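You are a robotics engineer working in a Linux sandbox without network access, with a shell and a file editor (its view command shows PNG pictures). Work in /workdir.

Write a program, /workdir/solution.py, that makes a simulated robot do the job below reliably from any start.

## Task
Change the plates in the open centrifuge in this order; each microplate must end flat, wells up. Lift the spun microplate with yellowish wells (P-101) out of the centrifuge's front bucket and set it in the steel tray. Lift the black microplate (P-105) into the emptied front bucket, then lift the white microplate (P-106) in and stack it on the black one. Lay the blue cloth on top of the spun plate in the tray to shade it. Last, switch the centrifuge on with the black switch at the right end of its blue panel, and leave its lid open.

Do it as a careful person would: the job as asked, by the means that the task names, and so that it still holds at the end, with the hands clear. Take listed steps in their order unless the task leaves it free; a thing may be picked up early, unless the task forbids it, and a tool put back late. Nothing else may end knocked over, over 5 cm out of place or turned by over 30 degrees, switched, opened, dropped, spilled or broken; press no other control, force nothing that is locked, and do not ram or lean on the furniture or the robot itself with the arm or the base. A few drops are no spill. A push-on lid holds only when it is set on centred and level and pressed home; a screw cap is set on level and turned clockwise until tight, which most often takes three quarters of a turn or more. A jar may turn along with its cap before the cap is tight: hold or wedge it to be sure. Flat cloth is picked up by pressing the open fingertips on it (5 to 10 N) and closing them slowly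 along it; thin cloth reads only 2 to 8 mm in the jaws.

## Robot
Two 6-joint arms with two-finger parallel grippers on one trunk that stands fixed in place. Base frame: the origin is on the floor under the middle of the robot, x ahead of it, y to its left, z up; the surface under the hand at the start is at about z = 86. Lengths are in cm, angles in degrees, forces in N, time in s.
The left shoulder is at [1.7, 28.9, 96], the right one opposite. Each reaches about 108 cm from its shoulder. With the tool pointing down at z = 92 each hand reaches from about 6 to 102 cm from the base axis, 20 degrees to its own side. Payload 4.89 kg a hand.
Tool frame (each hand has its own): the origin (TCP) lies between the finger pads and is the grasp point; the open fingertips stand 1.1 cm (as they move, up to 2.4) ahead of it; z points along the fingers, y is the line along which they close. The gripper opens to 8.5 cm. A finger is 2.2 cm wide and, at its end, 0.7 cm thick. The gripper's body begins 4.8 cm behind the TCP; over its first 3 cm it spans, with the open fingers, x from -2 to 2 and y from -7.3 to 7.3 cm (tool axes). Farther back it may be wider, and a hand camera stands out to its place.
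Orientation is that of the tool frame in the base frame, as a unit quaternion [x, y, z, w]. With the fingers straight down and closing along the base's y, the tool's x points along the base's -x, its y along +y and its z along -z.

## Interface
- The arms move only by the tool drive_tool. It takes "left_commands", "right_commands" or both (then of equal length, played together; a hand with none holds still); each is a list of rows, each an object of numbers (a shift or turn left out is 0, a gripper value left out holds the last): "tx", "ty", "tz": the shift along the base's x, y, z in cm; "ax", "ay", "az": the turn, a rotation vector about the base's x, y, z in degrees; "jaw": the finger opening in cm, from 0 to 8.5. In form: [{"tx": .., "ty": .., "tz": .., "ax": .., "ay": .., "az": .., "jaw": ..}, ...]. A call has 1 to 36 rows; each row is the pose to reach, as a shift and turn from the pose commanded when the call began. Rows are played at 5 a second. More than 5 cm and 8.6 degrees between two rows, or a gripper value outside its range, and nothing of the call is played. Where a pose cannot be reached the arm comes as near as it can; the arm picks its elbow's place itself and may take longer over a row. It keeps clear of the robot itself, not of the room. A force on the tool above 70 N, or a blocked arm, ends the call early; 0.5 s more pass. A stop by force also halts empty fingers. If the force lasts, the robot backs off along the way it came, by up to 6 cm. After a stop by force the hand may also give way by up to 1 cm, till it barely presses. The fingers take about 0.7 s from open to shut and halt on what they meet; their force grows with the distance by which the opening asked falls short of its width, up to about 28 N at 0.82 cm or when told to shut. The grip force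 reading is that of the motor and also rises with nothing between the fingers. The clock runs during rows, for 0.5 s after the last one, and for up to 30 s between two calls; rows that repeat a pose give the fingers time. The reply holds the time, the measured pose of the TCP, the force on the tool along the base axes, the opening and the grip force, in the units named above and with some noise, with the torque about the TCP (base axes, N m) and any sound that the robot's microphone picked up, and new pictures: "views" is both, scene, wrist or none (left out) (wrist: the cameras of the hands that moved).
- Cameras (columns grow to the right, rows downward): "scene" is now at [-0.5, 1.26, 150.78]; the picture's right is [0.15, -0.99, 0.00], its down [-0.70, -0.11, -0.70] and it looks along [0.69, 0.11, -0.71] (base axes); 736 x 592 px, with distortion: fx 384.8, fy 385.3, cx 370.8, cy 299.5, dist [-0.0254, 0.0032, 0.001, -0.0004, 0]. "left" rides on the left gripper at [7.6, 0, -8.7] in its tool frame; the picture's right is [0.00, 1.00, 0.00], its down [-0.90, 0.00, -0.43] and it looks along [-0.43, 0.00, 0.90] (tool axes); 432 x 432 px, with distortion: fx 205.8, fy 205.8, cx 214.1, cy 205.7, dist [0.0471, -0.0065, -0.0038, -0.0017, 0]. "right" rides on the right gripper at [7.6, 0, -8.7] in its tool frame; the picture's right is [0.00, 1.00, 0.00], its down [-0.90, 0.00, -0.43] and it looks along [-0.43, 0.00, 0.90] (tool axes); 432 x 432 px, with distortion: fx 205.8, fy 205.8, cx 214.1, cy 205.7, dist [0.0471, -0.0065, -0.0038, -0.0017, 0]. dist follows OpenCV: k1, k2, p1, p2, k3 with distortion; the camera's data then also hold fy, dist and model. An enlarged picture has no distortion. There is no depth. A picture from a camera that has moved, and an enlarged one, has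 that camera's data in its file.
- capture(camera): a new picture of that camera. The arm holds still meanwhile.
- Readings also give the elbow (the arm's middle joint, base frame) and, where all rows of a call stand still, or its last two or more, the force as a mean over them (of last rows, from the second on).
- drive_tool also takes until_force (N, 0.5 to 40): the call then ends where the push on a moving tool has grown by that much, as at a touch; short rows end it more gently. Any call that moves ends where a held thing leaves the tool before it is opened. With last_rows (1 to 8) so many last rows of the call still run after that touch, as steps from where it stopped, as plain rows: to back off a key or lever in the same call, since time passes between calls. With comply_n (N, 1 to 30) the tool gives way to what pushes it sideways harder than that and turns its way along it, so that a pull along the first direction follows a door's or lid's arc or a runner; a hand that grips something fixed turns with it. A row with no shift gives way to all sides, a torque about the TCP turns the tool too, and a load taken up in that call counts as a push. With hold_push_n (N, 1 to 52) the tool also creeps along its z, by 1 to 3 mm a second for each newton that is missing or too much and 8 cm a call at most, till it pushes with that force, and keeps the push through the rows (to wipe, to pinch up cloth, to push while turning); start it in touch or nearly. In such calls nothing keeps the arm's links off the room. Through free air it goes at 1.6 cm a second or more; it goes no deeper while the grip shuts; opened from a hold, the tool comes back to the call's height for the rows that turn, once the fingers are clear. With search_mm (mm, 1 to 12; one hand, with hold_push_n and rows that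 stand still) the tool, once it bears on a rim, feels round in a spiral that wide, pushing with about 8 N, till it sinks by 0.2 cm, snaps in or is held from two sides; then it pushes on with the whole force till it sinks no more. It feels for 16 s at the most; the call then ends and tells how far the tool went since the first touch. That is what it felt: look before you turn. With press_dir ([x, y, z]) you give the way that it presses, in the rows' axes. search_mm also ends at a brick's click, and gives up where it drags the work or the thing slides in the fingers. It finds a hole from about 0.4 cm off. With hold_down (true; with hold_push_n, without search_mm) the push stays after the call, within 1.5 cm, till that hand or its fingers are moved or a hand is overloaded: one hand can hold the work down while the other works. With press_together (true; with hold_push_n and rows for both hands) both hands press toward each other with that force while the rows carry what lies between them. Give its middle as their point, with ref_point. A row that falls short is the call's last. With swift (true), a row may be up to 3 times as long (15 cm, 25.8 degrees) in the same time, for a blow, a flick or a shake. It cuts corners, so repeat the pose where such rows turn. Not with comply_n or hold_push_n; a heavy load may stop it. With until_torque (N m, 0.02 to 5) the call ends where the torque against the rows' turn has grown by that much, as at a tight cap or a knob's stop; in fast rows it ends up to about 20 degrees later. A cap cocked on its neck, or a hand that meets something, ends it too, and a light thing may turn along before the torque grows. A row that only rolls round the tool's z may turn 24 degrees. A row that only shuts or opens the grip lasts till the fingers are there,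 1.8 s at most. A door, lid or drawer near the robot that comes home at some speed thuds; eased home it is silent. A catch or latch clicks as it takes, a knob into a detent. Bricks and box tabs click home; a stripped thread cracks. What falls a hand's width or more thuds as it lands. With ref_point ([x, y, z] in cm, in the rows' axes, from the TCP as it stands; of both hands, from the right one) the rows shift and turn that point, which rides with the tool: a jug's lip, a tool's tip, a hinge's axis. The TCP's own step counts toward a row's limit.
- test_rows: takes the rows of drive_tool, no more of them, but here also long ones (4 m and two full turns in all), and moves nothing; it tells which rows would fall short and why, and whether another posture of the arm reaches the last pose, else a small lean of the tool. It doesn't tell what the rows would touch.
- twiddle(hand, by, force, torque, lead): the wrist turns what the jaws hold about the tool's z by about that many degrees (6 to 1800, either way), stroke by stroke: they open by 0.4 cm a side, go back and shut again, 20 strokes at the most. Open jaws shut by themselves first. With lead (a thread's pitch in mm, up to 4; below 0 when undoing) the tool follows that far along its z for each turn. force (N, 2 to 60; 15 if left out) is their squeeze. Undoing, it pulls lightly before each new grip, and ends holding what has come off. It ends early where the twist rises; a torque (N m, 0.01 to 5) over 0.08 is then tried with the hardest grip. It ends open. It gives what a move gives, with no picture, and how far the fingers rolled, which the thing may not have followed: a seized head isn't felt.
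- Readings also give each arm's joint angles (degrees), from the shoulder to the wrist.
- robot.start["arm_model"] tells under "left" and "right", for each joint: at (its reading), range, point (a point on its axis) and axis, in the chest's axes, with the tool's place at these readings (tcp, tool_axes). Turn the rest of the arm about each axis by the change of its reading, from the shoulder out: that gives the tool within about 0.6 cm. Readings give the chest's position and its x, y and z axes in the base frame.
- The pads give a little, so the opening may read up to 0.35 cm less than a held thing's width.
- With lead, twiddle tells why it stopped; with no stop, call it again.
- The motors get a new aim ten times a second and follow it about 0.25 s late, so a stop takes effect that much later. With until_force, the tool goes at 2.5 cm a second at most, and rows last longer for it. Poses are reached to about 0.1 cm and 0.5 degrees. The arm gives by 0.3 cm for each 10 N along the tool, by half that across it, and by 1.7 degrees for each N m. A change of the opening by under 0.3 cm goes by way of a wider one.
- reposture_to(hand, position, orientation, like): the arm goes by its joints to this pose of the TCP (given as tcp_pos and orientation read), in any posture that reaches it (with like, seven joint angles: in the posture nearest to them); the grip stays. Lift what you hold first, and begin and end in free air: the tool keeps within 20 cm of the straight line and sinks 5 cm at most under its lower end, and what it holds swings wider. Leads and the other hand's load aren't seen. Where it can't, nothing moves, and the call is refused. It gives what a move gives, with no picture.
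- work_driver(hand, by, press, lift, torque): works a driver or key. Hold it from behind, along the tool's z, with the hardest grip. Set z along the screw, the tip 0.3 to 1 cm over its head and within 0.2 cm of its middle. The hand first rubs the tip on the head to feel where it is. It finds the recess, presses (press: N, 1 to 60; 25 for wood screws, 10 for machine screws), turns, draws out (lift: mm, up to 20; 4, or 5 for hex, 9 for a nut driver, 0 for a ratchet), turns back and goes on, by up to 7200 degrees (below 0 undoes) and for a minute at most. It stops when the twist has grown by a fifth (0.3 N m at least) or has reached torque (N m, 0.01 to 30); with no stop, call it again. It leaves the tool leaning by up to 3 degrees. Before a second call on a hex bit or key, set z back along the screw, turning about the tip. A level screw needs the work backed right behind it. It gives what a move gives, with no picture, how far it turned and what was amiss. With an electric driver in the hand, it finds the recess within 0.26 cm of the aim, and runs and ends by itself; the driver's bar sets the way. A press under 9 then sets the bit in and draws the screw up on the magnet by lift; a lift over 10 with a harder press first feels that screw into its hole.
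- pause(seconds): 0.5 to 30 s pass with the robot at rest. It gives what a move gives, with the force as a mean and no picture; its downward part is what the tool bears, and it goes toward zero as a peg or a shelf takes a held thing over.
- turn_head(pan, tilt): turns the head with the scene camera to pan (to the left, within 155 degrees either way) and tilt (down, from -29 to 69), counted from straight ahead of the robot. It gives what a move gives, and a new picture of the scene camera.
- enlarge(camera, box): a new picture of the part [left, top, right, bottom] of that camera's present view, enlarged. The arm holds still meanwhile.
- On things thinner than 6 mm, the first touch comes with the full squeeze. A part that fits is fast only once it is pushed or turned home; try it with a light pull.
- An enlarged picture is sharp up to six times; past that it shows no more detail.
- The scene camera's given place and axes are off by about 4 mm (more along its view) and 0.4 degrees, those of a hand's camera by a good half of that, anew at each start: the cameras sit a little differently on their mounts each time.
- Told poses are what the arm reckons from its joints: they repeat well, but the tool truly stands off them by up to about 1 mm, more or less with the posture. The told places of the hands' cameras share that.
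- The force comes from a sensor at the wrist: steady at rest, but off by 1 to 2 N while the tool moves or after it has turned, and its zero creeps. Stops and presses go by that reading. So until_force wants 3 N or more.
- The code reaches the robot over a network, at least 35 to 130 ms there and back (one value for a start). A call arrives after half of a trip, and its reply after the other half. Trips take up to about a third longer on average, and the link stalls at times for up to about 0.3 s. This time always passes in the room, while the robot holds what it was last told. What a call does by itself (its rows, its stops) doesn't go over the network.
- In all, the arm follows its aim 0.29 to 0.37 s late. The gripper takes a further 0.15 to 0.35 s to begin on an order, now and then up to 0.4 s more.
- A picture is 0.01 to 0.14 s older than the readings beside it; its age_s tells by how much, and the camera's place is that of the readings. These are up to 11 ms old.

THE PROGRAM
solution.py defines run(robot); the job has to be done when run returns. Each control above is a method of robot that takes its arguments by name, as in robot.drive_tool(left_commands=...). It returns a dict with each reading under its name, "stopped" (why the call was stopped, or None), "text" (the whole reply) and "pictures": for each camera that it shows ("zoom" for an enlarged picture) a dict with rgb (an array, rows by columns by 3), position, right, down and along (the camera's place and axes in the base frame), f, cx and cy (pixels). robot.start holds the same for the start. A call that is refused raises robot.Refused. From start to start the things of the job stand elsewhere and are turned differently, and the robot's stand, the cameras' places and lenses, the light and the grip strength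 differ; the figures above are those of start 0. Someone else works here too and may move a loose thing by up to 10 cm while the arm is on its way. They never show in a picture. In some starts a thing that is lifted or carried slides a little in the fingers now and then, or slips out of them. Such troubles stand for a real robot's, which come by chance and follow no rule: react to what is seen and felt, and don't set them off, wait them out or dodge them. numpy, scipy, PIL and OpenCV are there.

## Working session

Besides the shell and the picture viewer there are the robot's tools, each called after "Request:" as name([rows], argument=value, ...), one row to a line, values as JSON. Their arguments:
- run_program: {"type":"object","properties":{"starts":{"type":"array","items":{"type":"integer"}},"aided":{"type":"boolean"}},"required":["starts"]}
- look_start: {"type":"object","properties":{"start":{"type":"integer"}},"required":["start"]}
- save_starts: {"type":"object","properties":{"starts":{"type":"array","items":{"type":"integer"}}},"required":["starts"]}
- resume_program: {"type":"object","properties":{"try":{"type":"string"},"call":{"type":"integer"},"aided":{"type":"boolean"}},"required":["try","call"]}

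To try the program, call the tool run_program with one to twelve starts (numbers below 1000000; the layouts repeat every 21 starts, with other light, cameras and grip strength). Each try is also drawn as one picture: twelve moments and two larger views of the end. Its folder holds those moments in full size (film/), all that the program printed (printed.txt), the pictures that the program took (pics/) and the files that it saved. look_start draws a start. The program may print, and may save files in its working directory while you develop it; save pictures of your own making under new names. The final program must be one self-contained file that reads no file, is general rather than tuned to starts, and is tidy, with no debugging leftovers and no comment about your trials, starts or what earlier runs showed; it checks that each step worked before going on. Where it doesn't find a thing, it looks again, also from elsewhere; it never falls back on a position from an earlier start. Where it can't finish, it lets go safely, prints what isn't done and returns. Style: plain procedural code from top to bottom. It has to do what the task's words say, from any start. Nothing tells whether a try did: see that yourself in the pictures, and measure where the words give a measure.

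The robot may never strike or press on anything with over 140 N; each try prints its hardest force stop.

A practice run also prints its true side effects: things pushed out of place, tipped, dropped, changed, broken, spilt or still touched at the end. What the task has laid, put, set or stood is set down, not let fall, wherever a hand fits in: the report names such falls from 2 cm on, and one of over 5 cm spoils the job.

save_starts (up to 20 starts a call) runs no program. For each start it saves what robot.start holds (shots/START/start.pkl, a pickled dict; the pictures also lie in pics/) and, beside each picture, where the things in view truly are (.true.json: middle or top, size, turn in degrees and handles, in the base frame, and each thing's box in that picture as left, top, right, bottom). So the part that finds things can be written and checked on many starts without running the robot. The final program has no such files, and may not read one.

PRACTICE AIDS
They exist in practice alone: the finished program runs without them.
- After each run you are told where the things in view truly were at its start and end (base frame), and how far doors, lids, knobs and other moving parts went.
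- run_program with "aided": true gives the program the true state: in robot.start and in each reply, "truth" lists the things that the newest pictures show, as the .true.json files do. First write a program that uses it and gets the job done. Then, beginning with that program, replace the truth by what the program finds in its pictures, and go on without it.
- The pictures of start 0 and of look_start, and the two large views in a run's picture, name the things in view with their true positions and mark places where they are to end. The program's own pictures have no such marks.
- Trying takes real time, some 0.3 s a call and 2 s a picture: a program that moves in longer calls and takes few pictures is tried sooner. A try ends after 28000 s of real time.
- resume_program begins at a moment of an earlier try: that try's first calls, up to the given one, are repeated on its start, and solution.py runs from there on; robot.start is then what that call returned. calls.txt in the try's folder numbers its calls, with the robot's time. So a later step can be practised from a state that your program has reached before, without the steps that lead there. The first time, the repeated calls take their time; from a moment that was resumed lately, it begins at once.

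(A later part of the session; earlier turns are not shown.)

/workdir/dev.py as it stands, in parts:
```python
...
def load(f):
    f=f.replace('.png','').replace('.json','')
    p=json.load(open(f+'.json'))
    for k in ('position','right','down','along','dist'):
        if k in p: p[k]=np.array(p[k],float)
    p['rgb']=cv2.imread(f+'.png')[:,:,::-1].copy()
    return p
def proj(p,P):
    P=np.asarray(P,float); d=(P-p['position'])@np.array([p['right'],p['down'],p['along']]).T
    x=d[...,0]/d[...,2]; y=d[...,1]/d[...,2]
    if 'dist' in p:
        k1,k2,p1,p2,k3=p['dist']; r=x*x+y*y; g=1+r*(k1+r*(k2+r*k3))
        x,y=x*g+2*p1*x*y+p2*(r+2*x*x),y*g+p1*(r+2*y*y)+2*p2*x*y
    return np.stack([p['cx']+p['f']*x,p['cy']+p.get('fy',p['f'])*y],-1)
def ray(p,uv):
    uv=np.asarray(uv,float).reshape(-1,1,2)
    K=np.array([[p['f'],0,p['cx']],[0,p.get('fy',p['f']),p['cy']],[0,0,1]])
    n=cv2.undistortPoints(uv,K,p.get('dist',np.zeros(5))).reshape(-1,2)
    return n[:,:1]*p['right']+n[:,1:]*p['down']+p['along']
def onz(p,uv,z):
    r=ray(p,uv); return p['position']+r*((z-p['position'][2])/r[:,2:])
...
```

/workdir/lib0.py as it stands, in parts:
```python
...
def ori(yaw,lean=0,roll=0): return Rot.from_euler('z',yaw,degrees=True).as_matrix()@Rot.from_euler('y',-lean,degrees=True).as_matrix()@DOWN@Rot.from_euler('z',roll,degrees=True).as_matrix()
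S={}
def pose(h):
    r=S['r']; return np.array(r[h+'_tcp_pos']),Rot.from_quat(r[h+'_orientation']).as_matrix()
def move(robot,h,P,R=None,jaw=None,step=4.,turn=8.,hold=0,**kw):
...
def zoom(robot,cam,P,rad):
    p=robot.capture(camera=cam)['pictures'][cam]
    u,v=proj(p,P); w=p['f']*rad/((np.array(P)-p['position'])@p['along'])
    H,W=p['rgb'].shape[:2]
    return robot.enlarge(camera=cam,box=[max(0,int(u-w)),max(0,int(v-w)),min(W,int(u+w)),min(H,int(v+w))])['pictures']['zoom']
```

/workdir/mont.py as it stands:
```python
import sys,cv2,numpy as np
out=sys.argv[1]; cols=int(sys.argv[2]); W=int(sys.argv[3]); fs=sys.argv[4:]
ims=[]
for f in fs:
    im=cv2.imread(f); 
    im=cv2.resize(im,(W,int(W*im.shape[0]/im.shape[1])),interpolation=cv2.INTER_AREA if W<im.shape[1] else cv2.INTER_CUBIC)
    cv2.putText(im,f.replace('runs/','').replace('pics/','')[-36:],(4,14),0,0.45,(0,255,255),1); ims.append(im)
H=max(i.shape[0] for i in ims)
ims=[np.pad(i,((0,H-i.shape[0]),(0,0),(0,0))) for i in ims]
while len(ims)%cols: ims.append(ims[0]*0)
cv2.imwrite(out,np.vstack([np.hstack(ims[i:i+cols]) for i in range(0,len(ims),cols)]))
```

Request:
run_program(starts=[1], aided=true)

```text
start 1: the program ran to its end; ended at 22 s after 25 calls; force stops 0; side effects: none; picture: runs/005_start1/film.png
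truly, at the start (base frame, cm): clear microplate middle [102.5, -20.0, 81.9], turned 0.0 degrees; small steel tray middle [39.3, -2.5, 86.7], turned -65.0 degrees; black microplate middle [45.7, -22.1, 86.7], turned 179.0 degrees; centrifuge bucket B top [102.7, -20.0, 81.2], turned -90.0 degrees; white microplate middle [52.4, -37.0, 86.7], turned 172.0 degrees; blue cleaning cloth middle [37.9, 16.1, 86.3], its own corners [[32.6, 21.6, 86.1], [32.4, 21.1, 86.3], [32.6, 21.0, 86.5], [33.0, 21.5, 86.6]], 28% lying open; centrifuge power switch middle [71.5, -42.5, 86.6], turned to -18.0 degrees (shut -18.0, open 18.0); clear microplate middle [56.5, 2.4, 86.7], turned -88.0 degrees; centrifuge start key middle [72.4, -33.5, 85.8], slid to -0.0 (shut 0.0, open 0.3); centrifuge stop key middle [72.4, -37.8, 85.8], slid to -0.0 (shut 0.0, open 0.3); rotor turn key middle [72.4, -29.0, 85.8], slid to -0.0 (shut 0.0, open 0.3); hatch key middle [72.4, -25.0, 85.8], slid to -0.0 (shut 0.0, open 0.3); centrifuge speed dial middle [71.4, -19.2, 86.9], turned to 0.0 degrees (shut -60.0, open 60.0); lid release lever middle [72.1, -2.2, 86.6], turned to 18.0 degrees (shut -18.0, open 18.0); clear plate lid middle [55.5, -64.0, 86.5], turned -87.0 degrees; blue tube cap middle [40.0, 46.0, 97.1], turned -90.0 degrees
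truly, at the end (base frame, cm): clear microplate middle [102.5, -20.0, 81.9], turned 0.0 degrees; small steel tray middle [39.3, -2.5, 86.7], turned -65.0 degrees; black microplate middle [45.7, -22.1, 86.7], turned 179.0 degrees; centrifuge bucket B top [102.7, -20.0, 81.2], turned -90.0 degrees; white microplate middle [52.4, -37.0, 86.7], turned 172.0 degrees; blue cleaning cloth middle [37.9, 16.1, 86.3], its own corners [[32.6, 21.6, 86.1], [32.4, 21.1, 86.3], [32.6, 21.0, 86.5], [33.0, 21.5, 86.6]], 28% lying open; centrifuge power switch middle [71.5, -42.5, 86.6], turned to -18.0 degrees (shut -18.0, open 18.0); centrifuge start key middle [72.4, -33.5, 85.8], slid to -0.0 (shut 0.0, open 0.3); rotor turn key middle [72.4, -29.0, 85.8], slid to -0.0 (shut 0.0, open 0.3); centrifuge stop key middle [72.4, -37.8, 85.8], slid to -0.0 (shut 0.0, open 0.3); centrifuge rotor middle [118.5, -20.0, 80.2], turned to 0.0 degrees (shut 0.0, open 360.0); hatch key middle [72.4, -25.0, 85.8], slid to -0.0 (shut 0.0, open 0.3); clear microplate middle [56.5, 2.4, 86.7], turned -88.0 degrees; centrifuge speed dial middle [71.4, -19.2, 86.9], turned to 0.0 degrees (shut -60.0, open 60.0); white plate cover middle [110.0, -63.0, 87.9], turned -90.0 degrees; lid release lever middle [72.1, -2.2, 86.6], turned to 18.0 degrees (shut -18.0, open 18.0)
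truly, parts that move: centrifuge power switch turns from -18 (shut) to 18 (open) degrees: -18 at the start, -18 to -18 on the way, -18 at the end; centrifuge start key slides from 0 (shut) to 3 (open) mm: -0 at the start, -0 to -0 on the way, -0 at the end; centrifuge stop key slides from 0 (shut) to 3 (open) mm: -0 at the start, -0 to -0 on the way, -0 at the end; rotor turn key slides from 0 (shut) to 3 (open) mm: -0 at the start, -0 to -0 on the way, -0 at the end; hatch key slides from 0 (shut) to 3 (open) mm: -0 at the start, -0 to -0 on the way, -0 at the end; centrifuge speed dial turns from -60 (shut) to 60 (open) degrees: 0 at the start, 0 to 0 on the way, 0 at the end; lid release lever turns from -18 (shut) to 18 (open) degrees: 18 at the start, 18 to 18 on the way, 18 at the end; lid lock bolt slides from 0 (shut) to 24 (open) mm: -0 at the start, -0 to -0 on the way, -0 at the end
0.5, -0.6] M [-0.07, 0.01, -0.01] jaw 8.53 0.1 q [6.3, 43.3, 0.0, 50.4, 113.5, 91.8, 6.0] None
move right 11.8 [100 -20 100] err [-0.04  0.08 -0.01] [-0.022 -0.26   0.113] F [0.3, 0.4, -1.0] M [-0.06, -0.03, -0.02] jaw 8.53 0.0 q [5.8, 64.6, 0.0, 19.0, 105.7, 92.2, 5.2] None
t: 11.8
left_tcp_pos: [46.94, 6.95, 115.27]
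left_orientation: [0.0, 1.0, 0.0, 0.0]
left_wrist_force: [0.1, 0.0, -1.0]
left_moment: [0.02, 0.02, -0.02]
left_opening: 8.53
left_grasp_force: 0.1
left_joint angles: [26.2, 4.1, 0.0, 84.4, 88.5, 90.0, 26.2]
left_elbow: [8.4, 40.01, 138.39]
right_tcp_pos: [99.96, -19.92, 99.99]
right_orientation: [-0.001, 0.981, 0.0, 0.193]
right_wrist_force: [0.3, 0.4, -1.0]
right_moment: [-0.06, -0.03, -0.02]
right_opening: 8.53
right_grasp_force: 0.0
right_joint angles: [5.8, 64.6, 0.0, 19.0, 105.7, 92.2, 5.2]
right_elbow: [44.12, -37.4, 114.21]
right joints allow a turn about the tool's z of: [170.0, -180.0]
chest position: [0.0, 0.02, 95.99]
chest axes: [[1.0, 0.0001, -0.0001], [-0.0001, 1.0, -0.0001], [0.0001, 0.0001, 1.0]]
head pan, tilt: [-15.1, 35.1]
dict_keys(['stopped', 'text', 't', 'left_tcp_pos', 'left_orientation', 'left_wrist_force', 'left_moment', 'left_opening', 'left_grasp_force', 'left_joint angles', 'left_elbow', 'right_tcp_pos', 'right_orientation', 'right_wrist_force', 'right_moment', 'right_opening', 'right_grasp_force', 'right_joint angles', 'right_elbow', "right joints allow a turn about the tool's z of", 'chest position', 'chest axes', 'head pan, tilt', 'truth', 'pictures'])
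move right 13.6 [ 97 -30  97] err [ 0.04 -0.01  0.11] [ 0.028 -0.16  -0.019] F [0.2, 0.7, -0.1] M [-0.11, 0.03, 0.01] jaw 8.53 0.0 q [-4.2, 54.9, 0.0, 40.0, 110.8, 77.5, -37.5] None
move right 15.6 [ 92 -25 100] err [ 0.    0.   -0.07] [-0.186  0.076 -0.1  ] F [-0.4, -0.6, 0.2] M [0.06, -0.07, 0.05] jaw 8.53 0.1 q [-0.2, 56.8, 0.0, 27.5, 87.6, 80.8, -69.8] None
move right 18.6 [ 90 -20 103] err [ 0.02 -0.02 -0.03] [-0.117 -0.11  -0.153] F [-2.0, -1.5, 2.5] M [0.2, -0.19, 0.12] jaw 8.53 0.0 q [6.4, 43.7, 0.0, 52.8, 116.5, 92.4, -143.9] None
move right 20.2 [ 98 -20  96] err [-0.07  0.    0.05] [0.067 0.201 0.264] F [-2.2, -1.3, 2.7] M [0.12, -0.06, 0.15] jaw 8.53 0.0 q [6.3, 52.8, 0.0, 57.2, 149.5, 93.8, -165.3] None
move right 21.9 [ 98 -32  96] err [ 0.06 -0.03 -0.01] [ 0.11   0.078 -0.217] F [-2.7, -0.8, 2.8] M [0.07, -0.08, 0.13] jaw 8.53 0.1 q [-2.5, 49.5, 0.0, 63.8, 153.2, 88.4, -171.8] None
dict_keys(['stopped', 'text', 'taken', 'truth', 'pictures']) taken
```

```bash
cd /workdir; ls runs/005_start1/pics/*.png | xargs -n1 basename | tr '\n' ' '; cd runs/005_start1/pics; python3 ../../../mont.py ../../../v/m.png 2 700 $(ls *zoom.png | head -2); python3 ../../../mont.py ../../../v/m2.png 3 480 $(ls *zoom.png | tail -n +3) $(ls *right.png | sed -n 7p)
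```

```text
000_left.png 000_right.png 000_scene.png 001_scene.png 003_scene.png 004_zoom.png 006_scene.png 007_zoom.png 008_right.png 008_scene.png 009_right.png 009_scene.png 010_right.png 011_zoom.png 012_right.png 012_scene.png 013_right.png 014_zoom.png 015_right.png 015_scene.png 016_right.png 016_scene.png 017_right.png 018_zoom.png 019_right.png 019_scene.png 020_right.png 021_zoom.png 022_right.png 022_scene.png 023_right.png 024_zoom.png 025_right.png 
```

View /workdir/v/m.png

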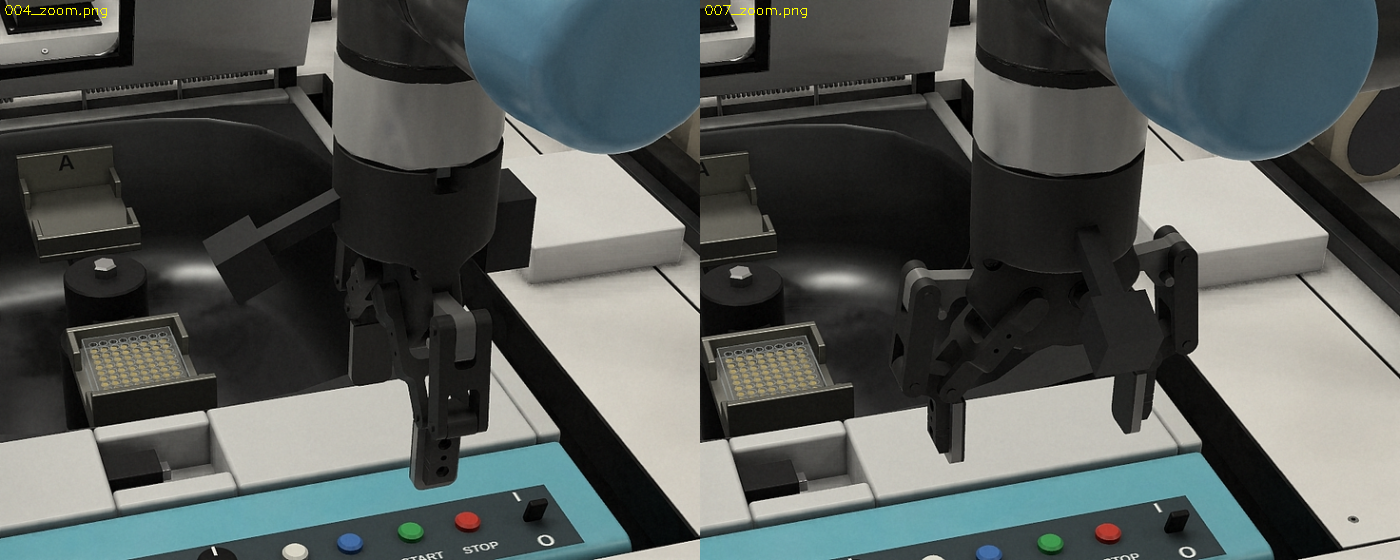

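View /workdir/v/m2.png

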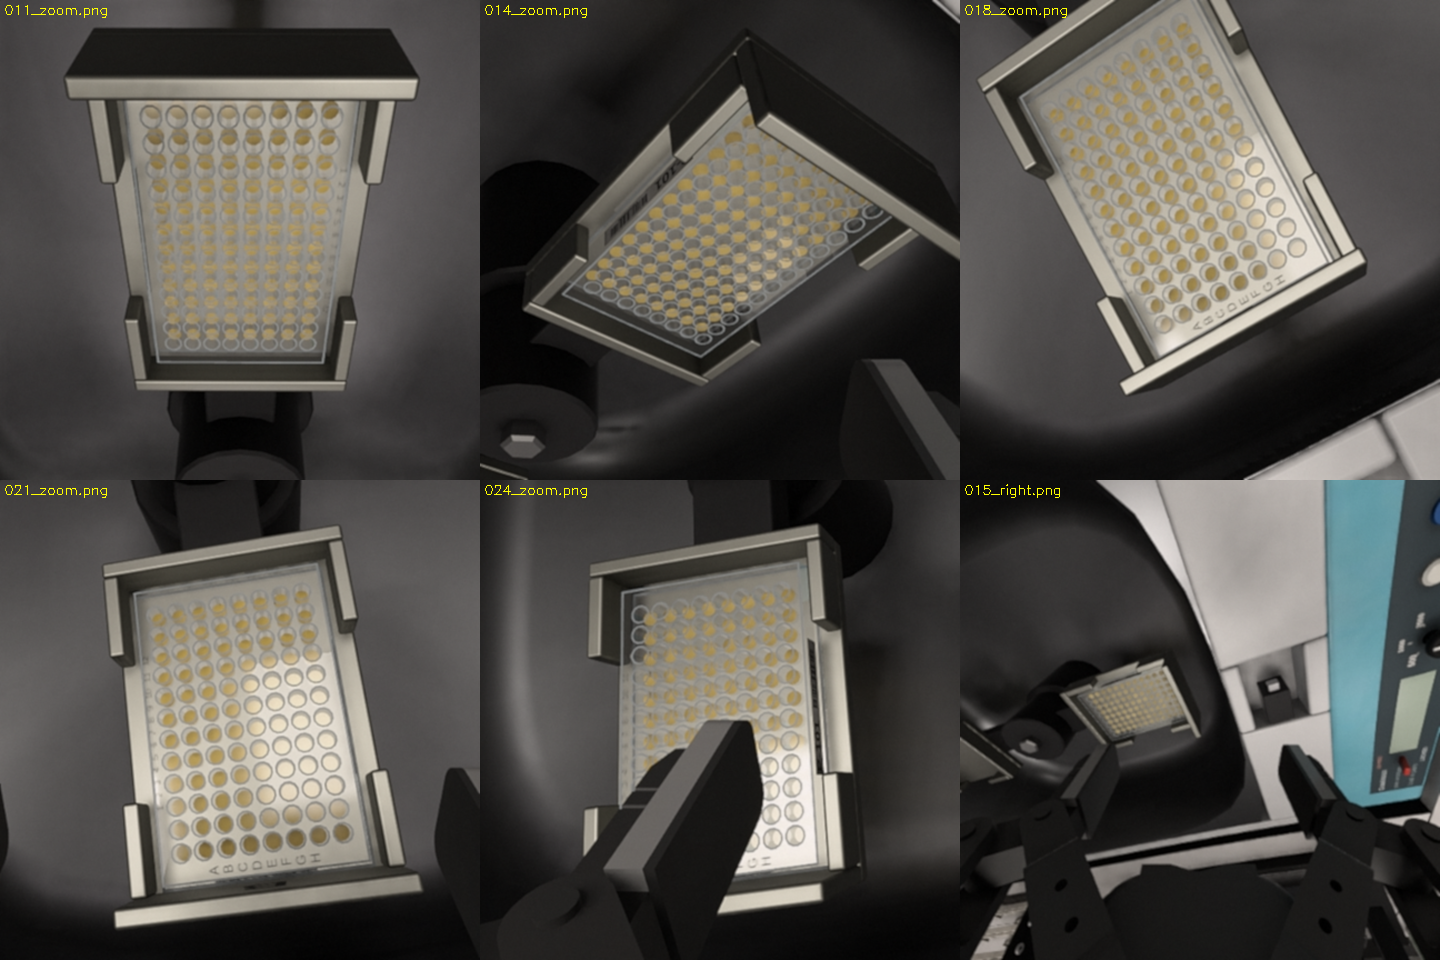

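```bash
cd /workdir; cat >> dev.py <<'E'
def tri(obs):
    A=np.zeros((3,3)); b=np.zeros(3)
    for p,uv in obs:
        d=ray(p,uv)[0]; d/=np.linalg.norm(d); M=np.eye(3)-np.outer(d,d); A+=M; b+=M@p['position']
    X=np.linalg.solve(A,b); return X,[round(float(np.linalg.norm(proj(p,X)-uv)),1) for p,uv in obs]
def boxedges(b):
    x0,x1,y0,y1,z0,z1=b; E=[]
    for y in (y0,y1):
        for z in (z0,z1): E.append(((x0,y,z),(x1,y,z)))
    for x in (x0,x1):
        for z in (z0,z1): E.append(((x,y0,z),(x,y1,z)))
        for y in (y0,y1): E.append(((x,y,z0),(x,y,z1)))
    return E
def draw(p,E,s=2,im=None,col=(255,0,0)):
    im=cv2.resize(p['rgb'],None,fx=s,fy=s,interpolation=cv2.INTER_CUBIC) if im is None else im
    for a,b in E:
        uv=(proj(p,np.linspace(a,b,6))+.5)*s-.5
        cv2.polylines(im,[np.round(uv*16).astype(np.int32)],False,col,1,cv2.LINE_AA,4)
    return im
E
python3 - <<'E'
from dev import *
D='runs/005_start1/pics/'
P={k:load(D+k+'_zoom') for k in ('011','014','018','021','024')}; P['015']=load(D+'015_right')
off={'011':(0,0),'014':(480,0),'018':(960,0),'021':(0,480),'024':(480,480),'015':(960,480)}
def T(name,**kw):
    print(name,*tri([(P[k[1:]],(np.array(v)-off[k[1:]])*0.9) for k,v in kw.items()]))
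T('near wall top outer -y',_011=(65,78),_014=(770,113),_018=(1367,263),_021=(422,890))
T('near wall top outer +y',_011=(419,78),_018=(1126,394),_021=(116,928))
T('near wall top inner -y',_011=(68,98),_014=(755,127),_018=(1359,249),_021=(418,874))
T('far wall top outer -y',_011=(136,390),_014=(524,306),_021=(340,526),_024=(820,524))
T('far wall top outer +y',_011=(346,390),_014=(706,384),_018=(977,80),_021=(103,566),_024=(590,565))
T('near cheek end outer -y',_011=(103,183),_014=(674,155),_018=(1316,174),_021=(386,770))
T('near cheek end outer +y',_011=(382,183),_014=(865,269),_018=(1098,301),_021=(124,805))
T('far cheek end outer -y',_011=(125,320),_014=(580,256),_021=(355,618),_024=(825,613))
T('far cheek end outer +y',_011=(357,320),_014=(760,342),_018=(1026,171),_021=(110,656),_024=(589,654))
p=P['015']
for z in (85,85.6,86): print(z,onz(p,(np.array([[1222,668],[1243,735],[1195,600],[1331,730],[1326,630]])-off['015'])*.9,z))
p=load('runs/004_start1/pics/002_zoom')
for z in (85,85.6,86): print(z,onz(p,[[310,358],[452,343],[333,466],[485,449]],z))
E
```

```text
near wall top outer -y [ 95.525 -25.195  85.617] [4.0, 1.7, 2.7, 1.9]
near wall top outer +y [ 95.57  -14.99   85.527] [3.4, 1.8, 1.0]
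near wall top inner -y [ 96.072 -25.193  85.64 ] [2.8, 0.3, 2.0, 0.6]
far wall top outer -y [110.01  -25.246  83.035] [3.2, 3.7, 2.2, 3.2]
far wall top outer +y [109.908 -14.957  83.138] [3.7, 5.0, 2.7, 2.3, 3.9]
near cheek end outer -y [ 99.639 -25.167  83.236] [3.9, 1.4, 2.5, 1.7]
near cheek end outer +y [ 99.701 -15.006  83.138] [4.3, 1.0, 3.3, 1.3]
far cheek end outer -y [105.908 -25.145  83.09 ] [0.8, 5.6, 2.1, 5.7]
far cheek end outer +y [105.934 -14.919  82.928] [2.6, 2.7, 3.1, 1.0, 3.5]
85 [[ 90.187 -22.757  85.   ]
 [ 90.338 -12.779  85.   ]
 [ 90.578 -29.792  85.   ]
 [ 79.799  -9.819  85.   ]
 [ 79.909 -23.036  85.   ]]
85.6 [[ 90.154 -23.046  85.6  ]
 [ 90.301 -13.337  85.6  ]
 [ 90.535 -29.891  85.6  ]
 [ 80.047 -10.457  85.6  ]
 [ 80.154 -23.317  85.6  ]]
86 [[ 90.132 -23.238  86.   ]
 [ 90.277 -13.709  86.   ]
 [ 90.506 -29.956  86.   ]
 [ 80.212 -10.882  86.   ]
 [ 80.317 -23.504  86.   ]]
85 [[ 91.844 -14.195  85.   ]
 [ 91.89  -23.574  85.   ]
 [ 80.814 -13.917  85.   ]
 [ 80.817 -23.188  85.   ]]
85.6 [[ 91.027 -14.082  85.6  ]
 [ 91.072 -23.377  85.6  ]
 [ 80.095 -13.806  85.6  ]
 [ 80.098 -22.994  85.6  ]]
86 [[ 90.482 -14.007  86.   ]
 [ 90.527 -23.246  86.   ]
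 [ 79.616 -13.733  86.   ]
 [ 79.619 -22.866  86.   ]]
```

```bash
cd /workdir; cat lib0.py > solution.py; cat >> solution.py <<'E'
def grip(c,zb,yaw,lean,roll,back=1.3):
    a=np.radians(yaw); l=np.radians(lean)
    return np.array([c[0]-back*np.cos(a),c[1]-back*np.sin(a),zb+0.42+1.2*np.cos(l)+1.1*np.sin(l)]),ori(yaw,lean,roll)
U=np.array([0,0,1.])
def run(robot):
    S['r']=robot.start
    T={}
    for t in robot.start['truth']['things'] if isinstance(robot.start['truth'],dict) else robot.start['truth']:
        if t['name']=='clear microplate' and t['centre'][0]<80: continue
        T[t['name']]=t
    B=T['centrifuge bucket B']['top']
    lean,roll=(20,0) if B[0]<105 else (39,-180)
    S['r']=robot.turn_head(pan=-8,tilt=45)
    h='right'
    move(robot,'left',(40,45,118),ori(0))
    move(robot,h,(60,-25,105),ori(0,lean,roll*.5))
    move(robot,h,(80,B[1],100),ori(0,lean,roll))
    def wrap(y): return (y+90)%180-90
    def pick(c,zb,yaw):
        P,R=grip(c,zb,yaw,lean,roll)
        move(robot,h,[P[0]-2,P[1],96],R,jaw=8.5,views='wrist')
        zoom(robot,h,[c[0],c[1],zb+1],9)
        move(robot,h,P+2.5*U,R,hold=2)
        move(robot,h,P+2.5*U,R,hold=2,views='wrist')
        move(robot,h,P,R,step=.5,until_force=5,views='wrist')
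        move(robot,h,P,R,jaw=0,hold=3,views='wrist')
        zoom(robot,'scene',P,10)
        move(robot,h,[P[0],P[1],min(P[2]+6,91)],R,step=1,views='wrist')
        if c[0]>90: move(robot,h,[P[0]-8,P[1],91],R,step=2)
    def put(c,zb,yaw):
        P,R=grip(c,zb,yaw,lean,roll)
        if c[0]>90: move(robot,h,[P[0]-8,P[1],91],R,step=3)
        move(robot,h,[P[0],P[1],min(P[2]+6,91)],R,step=3,hold=2)
        move(robot,h,[P[0],P[1],min(P[2]+6,91)],R,hold=2,views='wrist')
        r=move(robot,h,P-.5*U,R,step=.4,until_force=4,views='wrist')
        zoom(robot,'scene',P,10)
        p,_=pose(h)
        move(robot,h,p,None,jaw=8.5,hold=3)
        move(robot,h,[p[0],p[1],p[2]+4],R,step=1)
        move(robot,h,[p[0]-3,p[1],96],R,views='wrist')
        zoom(robot,h,[c[0],c[1],zb+1],10)
    pick(T['clear microplate']['centre'],81.2,0)
    put(T['small steel tray']['centre'],86.1,wrap(T['small steel tray']['yaw']+90))
    pick(T['black microplate']['centre'],86,wrap(T['black microplate']['yaw']))
    put(B,81.2,0)
    pick(T['white microplate']['centre'],86,wrap(T['white microplate']['yaw']))
    put(B,82.63,0)
    sw=np.array(T['centrifuge power switch']['pivot'])
    move(robot,h,sw+[-3,0,10],ori(0,0,roll*.5),jaw=0)
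    move(robot,h,sw+[-3,0,8],ori(0,0,0),jaw=0)
    zoom(robot,h,sw,6)
    move(robot,h,sw+[-3,0,1.0+2.4],ori(0,0,0),step=1,until_force=5)
    for i in range(12):
        r=move(robot,h,sw+[-2.6+.2*i,0,1.0+2.4],ori(0,0,0),step=1,until_force=6)
        print([t['now'] for t in (r['truth']['things'] if isinstance(r['truth'],dict) else r['truth']) if 'centrifuge power' in t['name']])
        if r['stopped']: break
    move(robot,h,sw+[-3,0,8],ori(0,0,0),jaw=0)
    zoom(robot,h,sw,6)
    zoom(robot,'scene',sw+[0,20,0],28)
E
```

```text
(no output)
```

Request:
run_program(starts=[1,0], aided=true)

```text
start 1: the program ran to its end; ended at 107 s after 87 calls; force stops 0; side effects: plate was dragged, not carried; picture: runs/006_start1/film.png
truly, at the start (base frame, cm): clear microplate middle [102.5, -20.0, 81.9], turned 0.0 degrees; small steel tray middle [39.3, -2.5, 86.7], turned -65.0 degrees; black microplate middle [45.7, -22.1, 86.7], turned 179.0 degrees; centrifuge bucket B top [102.7, -20.0, 81.2], turned -90.0 degrees; white microplate middle [52.4, -37.0, 86.7], turned 172.0 degrees; blue cleaning cloth middle [37.9, 16.1, 86.3], its own corners [[32.6, 21.6, 86.1], [32.4, 21.1, 86.3], [32.6, 21.0, 86.5], [33.0, 21.5, 86.6]], 28% lying open; centrifuge power switch middle [71.5, -42.5, 86.6], turned to -18.0 degrees (shut -18.0, open 18.0); clear microplate middle [56.5, 2.4, 86.7], turned -88.0 degrees; centrifuge start key middle [72.4, -33.5, 85.8], slid to -0.0 (shut 0.0, open 0.3); centrifuge stop key middle [72.4, -37.8, 85.8], slid to -0.0 (shut 0.0, open 0.3); rotor turn key middle [72.4, -29.0, 85.8], slid to -0.0 (shut 0.0, open 0.3); hatch key middle [72.4, -25.0, 85.8], slid to -0.0 (shut 0.0, open 0.3); centrifuge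 speed dial middle [71.4, -19.2, 86.9], turned to 0.0 degrees (shut -60.0, open 60.0); lid release lever middle [72.1, -2.2, 86.6], turned to 18.0 degrees (shut -18.0, open 18.0); clear plate lid middle [55.5, -64.0, 86.5], turned -87.0 degrees; blue tube cap middle [40.0, 46.0, 97.1], turned -90.0 degrees
truly, at the end (base frame, cm): clear microplate middle [39.3, -2.6, 87.1], turned 25.0 degrees; small steel tray middle [39.3, -2.5, 86.7], turned -65.0 degrees; black microplate middle [41.4, -17.4, 86.7], turned -170.0 degrees; centrifuge bucket B top [102.7, -20.0, 81.2], turned -90.0 degrees; white microplate middle [102.7, -20.0, 81.9], turned -180.0 degrees; blue cleaning cloth middle [37.9, 16.1, 86.3], its own corners [[32.6, 21.6, 86.1], [32.4, 21.1, 86.3], [32.6, 21.0, 86.5], [33.0, 21.5, 86.6]], 28% lying open; centrifuge power switch middle [72.1, -42.5, 86.6], turned to 18.0 degrees (shut -18.0, open 18.0); centrifuge stop key middle [72.4, -37.8, 85.8], slid to -0.0 (shut 0.0, open 0.3); centrifuge start key middle [72.4, -33.5, 85.8], slid to -0.0 (shut 0.0, open 0.3); rotor turn key middle [72.4, -29.0, 85.8], slid to -0.0 (shut 0.0, open 0.3); hatch key middle [72.4, -25.0, 85.8], slid to -0.0 (shut 0.0, open 0.3); blue tube cap middle [40.0, 46.0, 97.1], turned -90.0 degrees; centrifuge speed dial middle [71.4, -19.2, 86.9], turned to 0.0 degrees (shut -60.0, open 60.0); clear plate lid middle [55.5, -64.0, 86.5], turned -87.0 degrees; sample tube middle [40.0, 46.0, 91.7], turned -90.0 degrees; lid lock bolt middle [85.5, -17.1, 84.6], slid to -0.0 (shut 0.0, open 2.4)
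truly, parts that move: centrifuge power switch turns from -18 (shut) to 18 (open) degrees: -18 at the start, -18 to 18 on the way, 18 at the end; centrifuge start key slides from 0 (shut) to 3 (open) mm: -0 at the start, -0 to -0 on the way, -0 at the end; centrifuge stop key slides from 0 (shut) to 3 (open) mm: -0 at the start, -0 to -0 on the way, -0 at the end; rotor turn key slides from 0 (shut) to 3 (open) mm: -0 at the start, -0 to -0 on the way, -0 at the end; hatch key slides from 0 (shut) to 3 (open) mm: -0 at the start, -0 to -0 on the way, -0 at the end; centrifuge speed dial turns from -60 (shut) to 60 (open) degrees: 0 at the start, 0 to 0 on the way, 0 at the end; lid release lever turns from -18 (shut) to 18 (open) degrees: 18 at the start, 18 to 18 on the way, 18 at the end; lid lock bolt slides from 0 (shut) to 24 (open) mm: -0 at the start, -0 to -0 on the way, -0 at the end
ight 96.5 [ 68.8 -42.5  89. ] err [-0.05  0.05  0.01] [ 0.229 -0.115  0.   ] F [0.0, 0.1, -0.2] M [0.0, 0.0, 0.02] jaw 0.0 36.0 q [-12.8, 25.5, 0.0, 97.2, 122.8, 89.8, -12.8] None
move right 97.4 [ 69.2 -42.5  89. ] err [ 0.04 -0.02 -0.08] [ 0.229 -0.115  0.   ] F [-0.2, 0.3, -0.1] M [-0.04, -0.02, -0.02] jaw 0.0 34.7 q [-12.8, 26.1, 0.0, 96.4, 122.5, 89.8, -12.8] None
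[-18.0]
move right 98.4 [ 69.4 -42.5  89. ] err [ 0.01 -0.05  0.03] [-0.344  0.     0.   ] F [0.0, -0.1, -0.2] M [0.02, -0.01, 0.0] jaw 0.0 35.5 q [-12.6, 26.3, 0.0, 96.0, 122.3, 90.3, -12.6] None
[-18.0]
move right 99.3 [ 69.6 -42.5  89. ] err [-0.05  0.05  0.01] [ 0.115 -0.115  0.   ] F [-0.1, 0.2, 0.2] M [-0.04, -0.01, -0.01] jaw 0.0 35.6 q [-12.6, 26.4, 0.0, 95.8, 122.2, 89.8, -12.7] None
[-18.0]
move right 100.3 [ 69.8 -42.5  89. ] err [-0.01  0.02  0.02] [ 0.229 -0.115  0.   ] F [-1.3, 0.0, -0.1] M [-0.01, 0.0, 0.01] jaw 0.0 34.1 q [-12.6, 26.7, 0.0, 95.3, 122.0, 89.8, -12.6] None
[-16.3]
move right 101.2 [ 70.  -42.5  89. ] err [-0.02 -0.03  0.01] [-0.344  0.     0.   ] F [-1.4, 0.0, 0.5] M [-0.02, -0.01, 0.01] jaw 0.0 33.8 q [-12.4, 27.0, 0.0, 94.8, 121.8, 90.4, -12.4] None
[-11.3]
move right 102.1 [ 70.2 -42.5  89. ] err [ 0.02  0.04 -0.05] [-0.344  0.     0.   ] F [-0.3, -0.2, 0.0] M [0.02, -0.02, -0.02] jaw 0.0 34.8 q [-12.3, 27.3, 0.0, 94.5, 121.8, 90.3, -12.3] None
[-4.9]
move right 103.1 [ 70.4 -42.5  89. ] err [ 0.   -0.01  0.08] [0.229 0.458 0.   ] F [-0.3, 0.1, -0.2] M [0.02, 0.0, 0.02] jaw 0.0 34.4 q [-12.5, 27.6, 0.0, 93.6, 120.7, 89.9, -12.5] None
[-0.6]
move right 104.0 [ 70.6 -42.5  89. ] err [-0.01 -0.04 -0.03] [ 0.229 -0.115  0.   ] F [-0.1, 0.3, 0.3] M [-0.04, 0.0, -0.03] jaw 0.0 35.3 q [-12.5, 27.7, 0.0, 93.8, 121.5, 89.8, -12.5] None
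[17.9]
move right 105.0 [ 70.8 -42.5  89. ] err [-0.09 -0.02 -0.01] [0.115 0.115 0.   ] F [-3.2, -1.4, 0.5] M [-0.06, -0.02, 0.0] jaw 0.0 33.8 q [-12.4, 27.9, 0.0, 93.4, 121.1, 89.9, -12.4] None
[18.0]
move right 106.1 [ 71.  -42.5  89. ] err [-0.28  0.    0.  ] [ 0.     0.344 -0.115] F [-0.2, -0.1, 0.4] M [0.01, 0.01, 0.0] jaw 0.0 34.2 q [-12.4, 27.9, 0.0, 93.3, 121.0, 90.1, -12.3] stopped in row 1 (right hand): the force on the tool changed by as much as was asked; the commanded pose now lies on the row's line, as far along as the tool got
[18.0]
move right 107.2 [ 68.8 -42.5  93.6] err [ 0.   -0.04 -0.04] [-0.115 -0.573 -0.115] F [0.9, 0.6, 0.0] M [-0.05, 0.14, -0.02] jaw 0.0 35.5 q [-12.8, 22.3, 0.0, 94.4, 117.2, 90.0, -12.7] None

start 0: the program ran to its end; ended at 111 s after 87 calls; force stops 0; side effects: none; picture: runs/006_start0/film.png
truly, at the start (base frame, cm): clear microplate middle [107.5, -15.0, 81.9], turned 0.0 degrees; small steel tray middle [44.7, 2.5, 86.7], turned 97.0 degrees; black microplate middle [50.3, -15.3, 86.7], turned -14.0 degrees; centrifuge bucket B top [107.7, -15.0, 81.2], turned -90.0 degrees; white microplate middle [57.0, -33.1, 86.7], turned 111.0 degrees; blue cleaning cloth middle [42.9, 21.1, 86.3], its own corners [[37.6, 26.6, 86.1], [37.4, 26.1, 86.3], [37.6, 26.0, 86.5], [38.0, 26.5, 86.6]], 28% lying open; centrifuge power switch middle [76.5, -37.5, 86.6], turned to -18.0 degrees (shut -18.0, open 18.0); clear microplate middle [60.1, 9.0, 86.7], turned -88.0 degrees; lid release lever middle [77.1, 2.8, 86.6], turned to 18.0 degrees (shut -18.0, open 18.0); centrifuge start key middle [77.4, -28.5, 85.8], slid to -0.0 (shut 0.0, open 0.3); rotor turn key middle [77.4, -24.0, 85.8], slid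 to -0.0 (shut 0.0, open 0.3); centrifuge stop key middle [77.4, -32.8, 85.8], slid to -0.0 (shut 0.0, open 0.3); reader power switch middle [87.0, 41.4, 111.3], turned to 18.0 degrees (shut -18.0, open 18.0); centrifuge speed dial middle [76.4, -14.2, 86.9], turned to 0.0 degrees (shut -60.0, open 60.0); blue tube cap middle [45.0, 51.0, 97.1], turned -90.0 degrees; hatch key middle [77.4, -20.0, 85.8], slid to -0.0 (shut 0.0, open 0.3)
truly, at the end (base frame, cm): clear microplate middle [44.8, 2.6, 87.1], turned 7.0 degrees; small steel tray middle [44.7, 2.5, 86.7], turned 97.0 degrees; black microplate middle [107.8, -15.0, 81.9], turned 0.0 degrees; centrifuge bucket B top [107.7, -15.0, 81.2], turned -90.0 degrees; white microplate middle [107.6, -15.0, 83.4], turned 180.0 degrees; blue cleaning cloth middle [42.9, 21.1, 86.3], its own corners [[37.6, 26.6, 86.1], [37.4, 26.1, 86.3], [37.6, 26.0, 86.5], [38.0, 26.5, 86.6]], 28% lying open; centrifuge power switch middle [77.1, -37.5, 86.6], turned to 18.0 degrees (shut -18.0, open 18.0); centrifuge stop key middle [77.4, -32.8, 85.8], slid to -0.0 (shut 0.0, open 0.3); centrifuge start key middle [77.4, -28.5, 85.8], slid to -0.0 (shut 0.0, open 0.3); rotor turn key middle [77.4, -24.0, 85.8], slid to -0.0 (shut 0.0, open 0.3); hatch key middle [77.4, -20.0, 85.8], slid to -0.0 (shut 0.0, open 0.3); blue tube cap middle [45.0, 51.0, 97.1], turned -90.0 degrees; centrifuge speed dial middle [76.4, -14.2, 86.9], turned to 0.0 degrees (shut -60.0, open 60.0); clear plate lid middle [60.5, -59.0, 86.5], turned -87.0 degrees; sample tube middle [45.0, 51.0, 91.7], turned -90.0 degrees; lid lock bolt middle [90.5, -12.1, 84.6], slid to -0.0 (shut 0.0, open 2.4)
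truly, parts that move: centrifuge power switch turns from -18 (shut) to 18 (open) degrees: -18 at the start, -18 to 18 on the way, 18 at the end; lid release lever turns from -18 (shut) to 18 (open) degrees: 18 at the start, 18 to 18 on the way, 18 at the end; centrifuge start key slides from 0 (shut) to 3 (open) mm: -0 at the start, -0 to -0 on the way, -0 at the end; rotor turn key slides from 0 (shut) to 3 (open) mm: -0 at the start, -0 to -0 on the way, -0 at the end; centrifuge stop key slides from 0 (shut) to 3 (open) mm: -0 at the start, -0 to -0 on the way, -0 at the end; reader power switch turns from -18 (shut) to 18 (open) degrees: 18 at the start, 18 to 18 on the way, 18 at the end; centrifuge speed dial turns from -60 (shut) to 60 (open) degrees: 0 at the start, 0 to 0 on the way, 0 at the end; hatch key slides from 0 (shut) to 3 (open) mm: -0 at the start, -0 to -0 on the way, -0 at the end
 0.0, 84.3, 113.3, 90.0, -7.8] None
move right 100.8 [ 73.8 -37.5  89. ] err [0.01 0.02 0.02] [ 0.     0.    -0.229] F [-0.1, -0.1, 0.2] M [0.02, -0.01, 0.0] jaw 0.0 20.1 q [-7.5, 31.7, 0.0, 87.2, 118.9, 90.0, -7.3] None
move right 101.7 [ 74.2 -37.5  89. ] err [ 0.04 -0.01 -0.02] [ 0.     0.    -0.229] F [-0.3, 0.0, 0.3] M [-0.01, -0.03, 0.0] jaw 0.0 19.5 q [-7.5, 32.2, 0.0, 86.4, 118.5, 90.0, -7.3] None
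[-18.0]
move right 102.6 [ 74.4 -37.5  89. ] err [0.   0.06 0.  ] [0.    0.    0.344] F [0.3, 0.2, 0.2] M [-0.02, 0.05, 0.0] jaw 0.0 19.4 q [-7.5, 32.4, 0.0, 86.0, 118.4, 90.0, -7.8] None
[-18.0]
move right 103.5 [ 74.6 -37.5  89. ] err [ 0.02 -0.01 -0.01] [0.    0.    0.344] F [-0.3, -0.1, -0.3] M [0.01, -0.04, 0.0] jaw 0.0 20.1 q [-7.5, 32.7, 0.0, 85.6, 118.3, 90.0, -7.8] None
[-18.0]
move right 104.4 [ 74.8 -37.5  89. ] err [-0.01 -0.02  0.03] [ 0.     0.    -0.229] F [-1.0, -0.1, 0.2] M [0.06, 0.04, 0.0] jaw 0.0 18.3 q [-7.5, 32.8, 0.0, 85.3, 118.1, 90.0, -7.3] None
[-16.3]
move right 105.3 [ 75.  -37.5  89. ] err [-0.04 -0.05  0.05] [ 0.     0.    -0.229] F [-1.1, 0.5, 1.1] M [-0.05, 0.04, 0.03] jaw 0.0 18.0 q [-7.5, 33.1, 0.0, 84.9, 117.9, 90.0, -7.3] None
[-11.1]
move right 106.2 [ 75.2 -37.5  89. ] err [-0.01  0.05 -0.03] [ 0.     0.    -0.229] F [-0.3, -0.3, 0.3] M [0.03, 0.02, -0.01] jaw 0.0 19.9 q [-7.4, 33.4, 0.0, 84.5, 117.8, 90.0, -7.2] None
[-5.0]
move right 107.1 [ 75.4 -37.5  89. ] err [-0.01 -0.01 -0.05] [0.    0.115 0.344] F [0.1, 0.3, -0.1] M [-0.05, 0.0, 0.02] jaw 0.0 19.5 q [-7.4, 33.7, 0.0, 84.0, 117.6, 90.0, -7.7] None
[9.6]
move right 108.0 [ 75.6 -37.5  89. ] err [ 0.   -0.04  0.05] [0.    0.115 0.344] F [0.1, -0.3, 0.2] M [0.06, 0.03, -0.01] jaw 0.0 19.5 q [-7.4, 33.8, 0.0, 83.6, 117.3, 90.0, -7.7] None
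[17.9]
move right 108.9 [ 75.8 -37.5  89. ] err [-0.07  0.04  0.03] [ 0.     0.229 -0.229] F [-3.4, -1.0, 1.5] M [0.06, 0.05, 0.01] jaw 0.0 18.4 q [-7.3, 34.1, 0.0, 83.1, 117.0, 90.1, -7.1] None
[18.0]
move right 110.0 [ 76.  -37.5  89. ] err [-0.26  0.04  0.04] [ 0.     0.344 -0.229] F [-0.6, -0.3, 0.4] M [0.0, -0.01, 0.0] jaw 0.0 17.9 q [-7.3, 34.1, 0.0, 83.1, 116.9, 90.0, -7.1] stopped in row 1 (right hand): the force on the tool changed by as much as was asked; the commanded pose now lies on the row's line, as far along as the tool got
[18.0]
move right 111.0 [ 73.8 -37.5  93.6] err [ 0.02  0.01 -0.13] [ 0.    -0.458 -0.344] F [0.7, 0.2, 0.0] M [-0.02, 0.12, 0.0] jaw 0.0 19.9 q [-7.6, 28.8, 0.0, 84.8, 114.1, 89.9, -7.3] None
```

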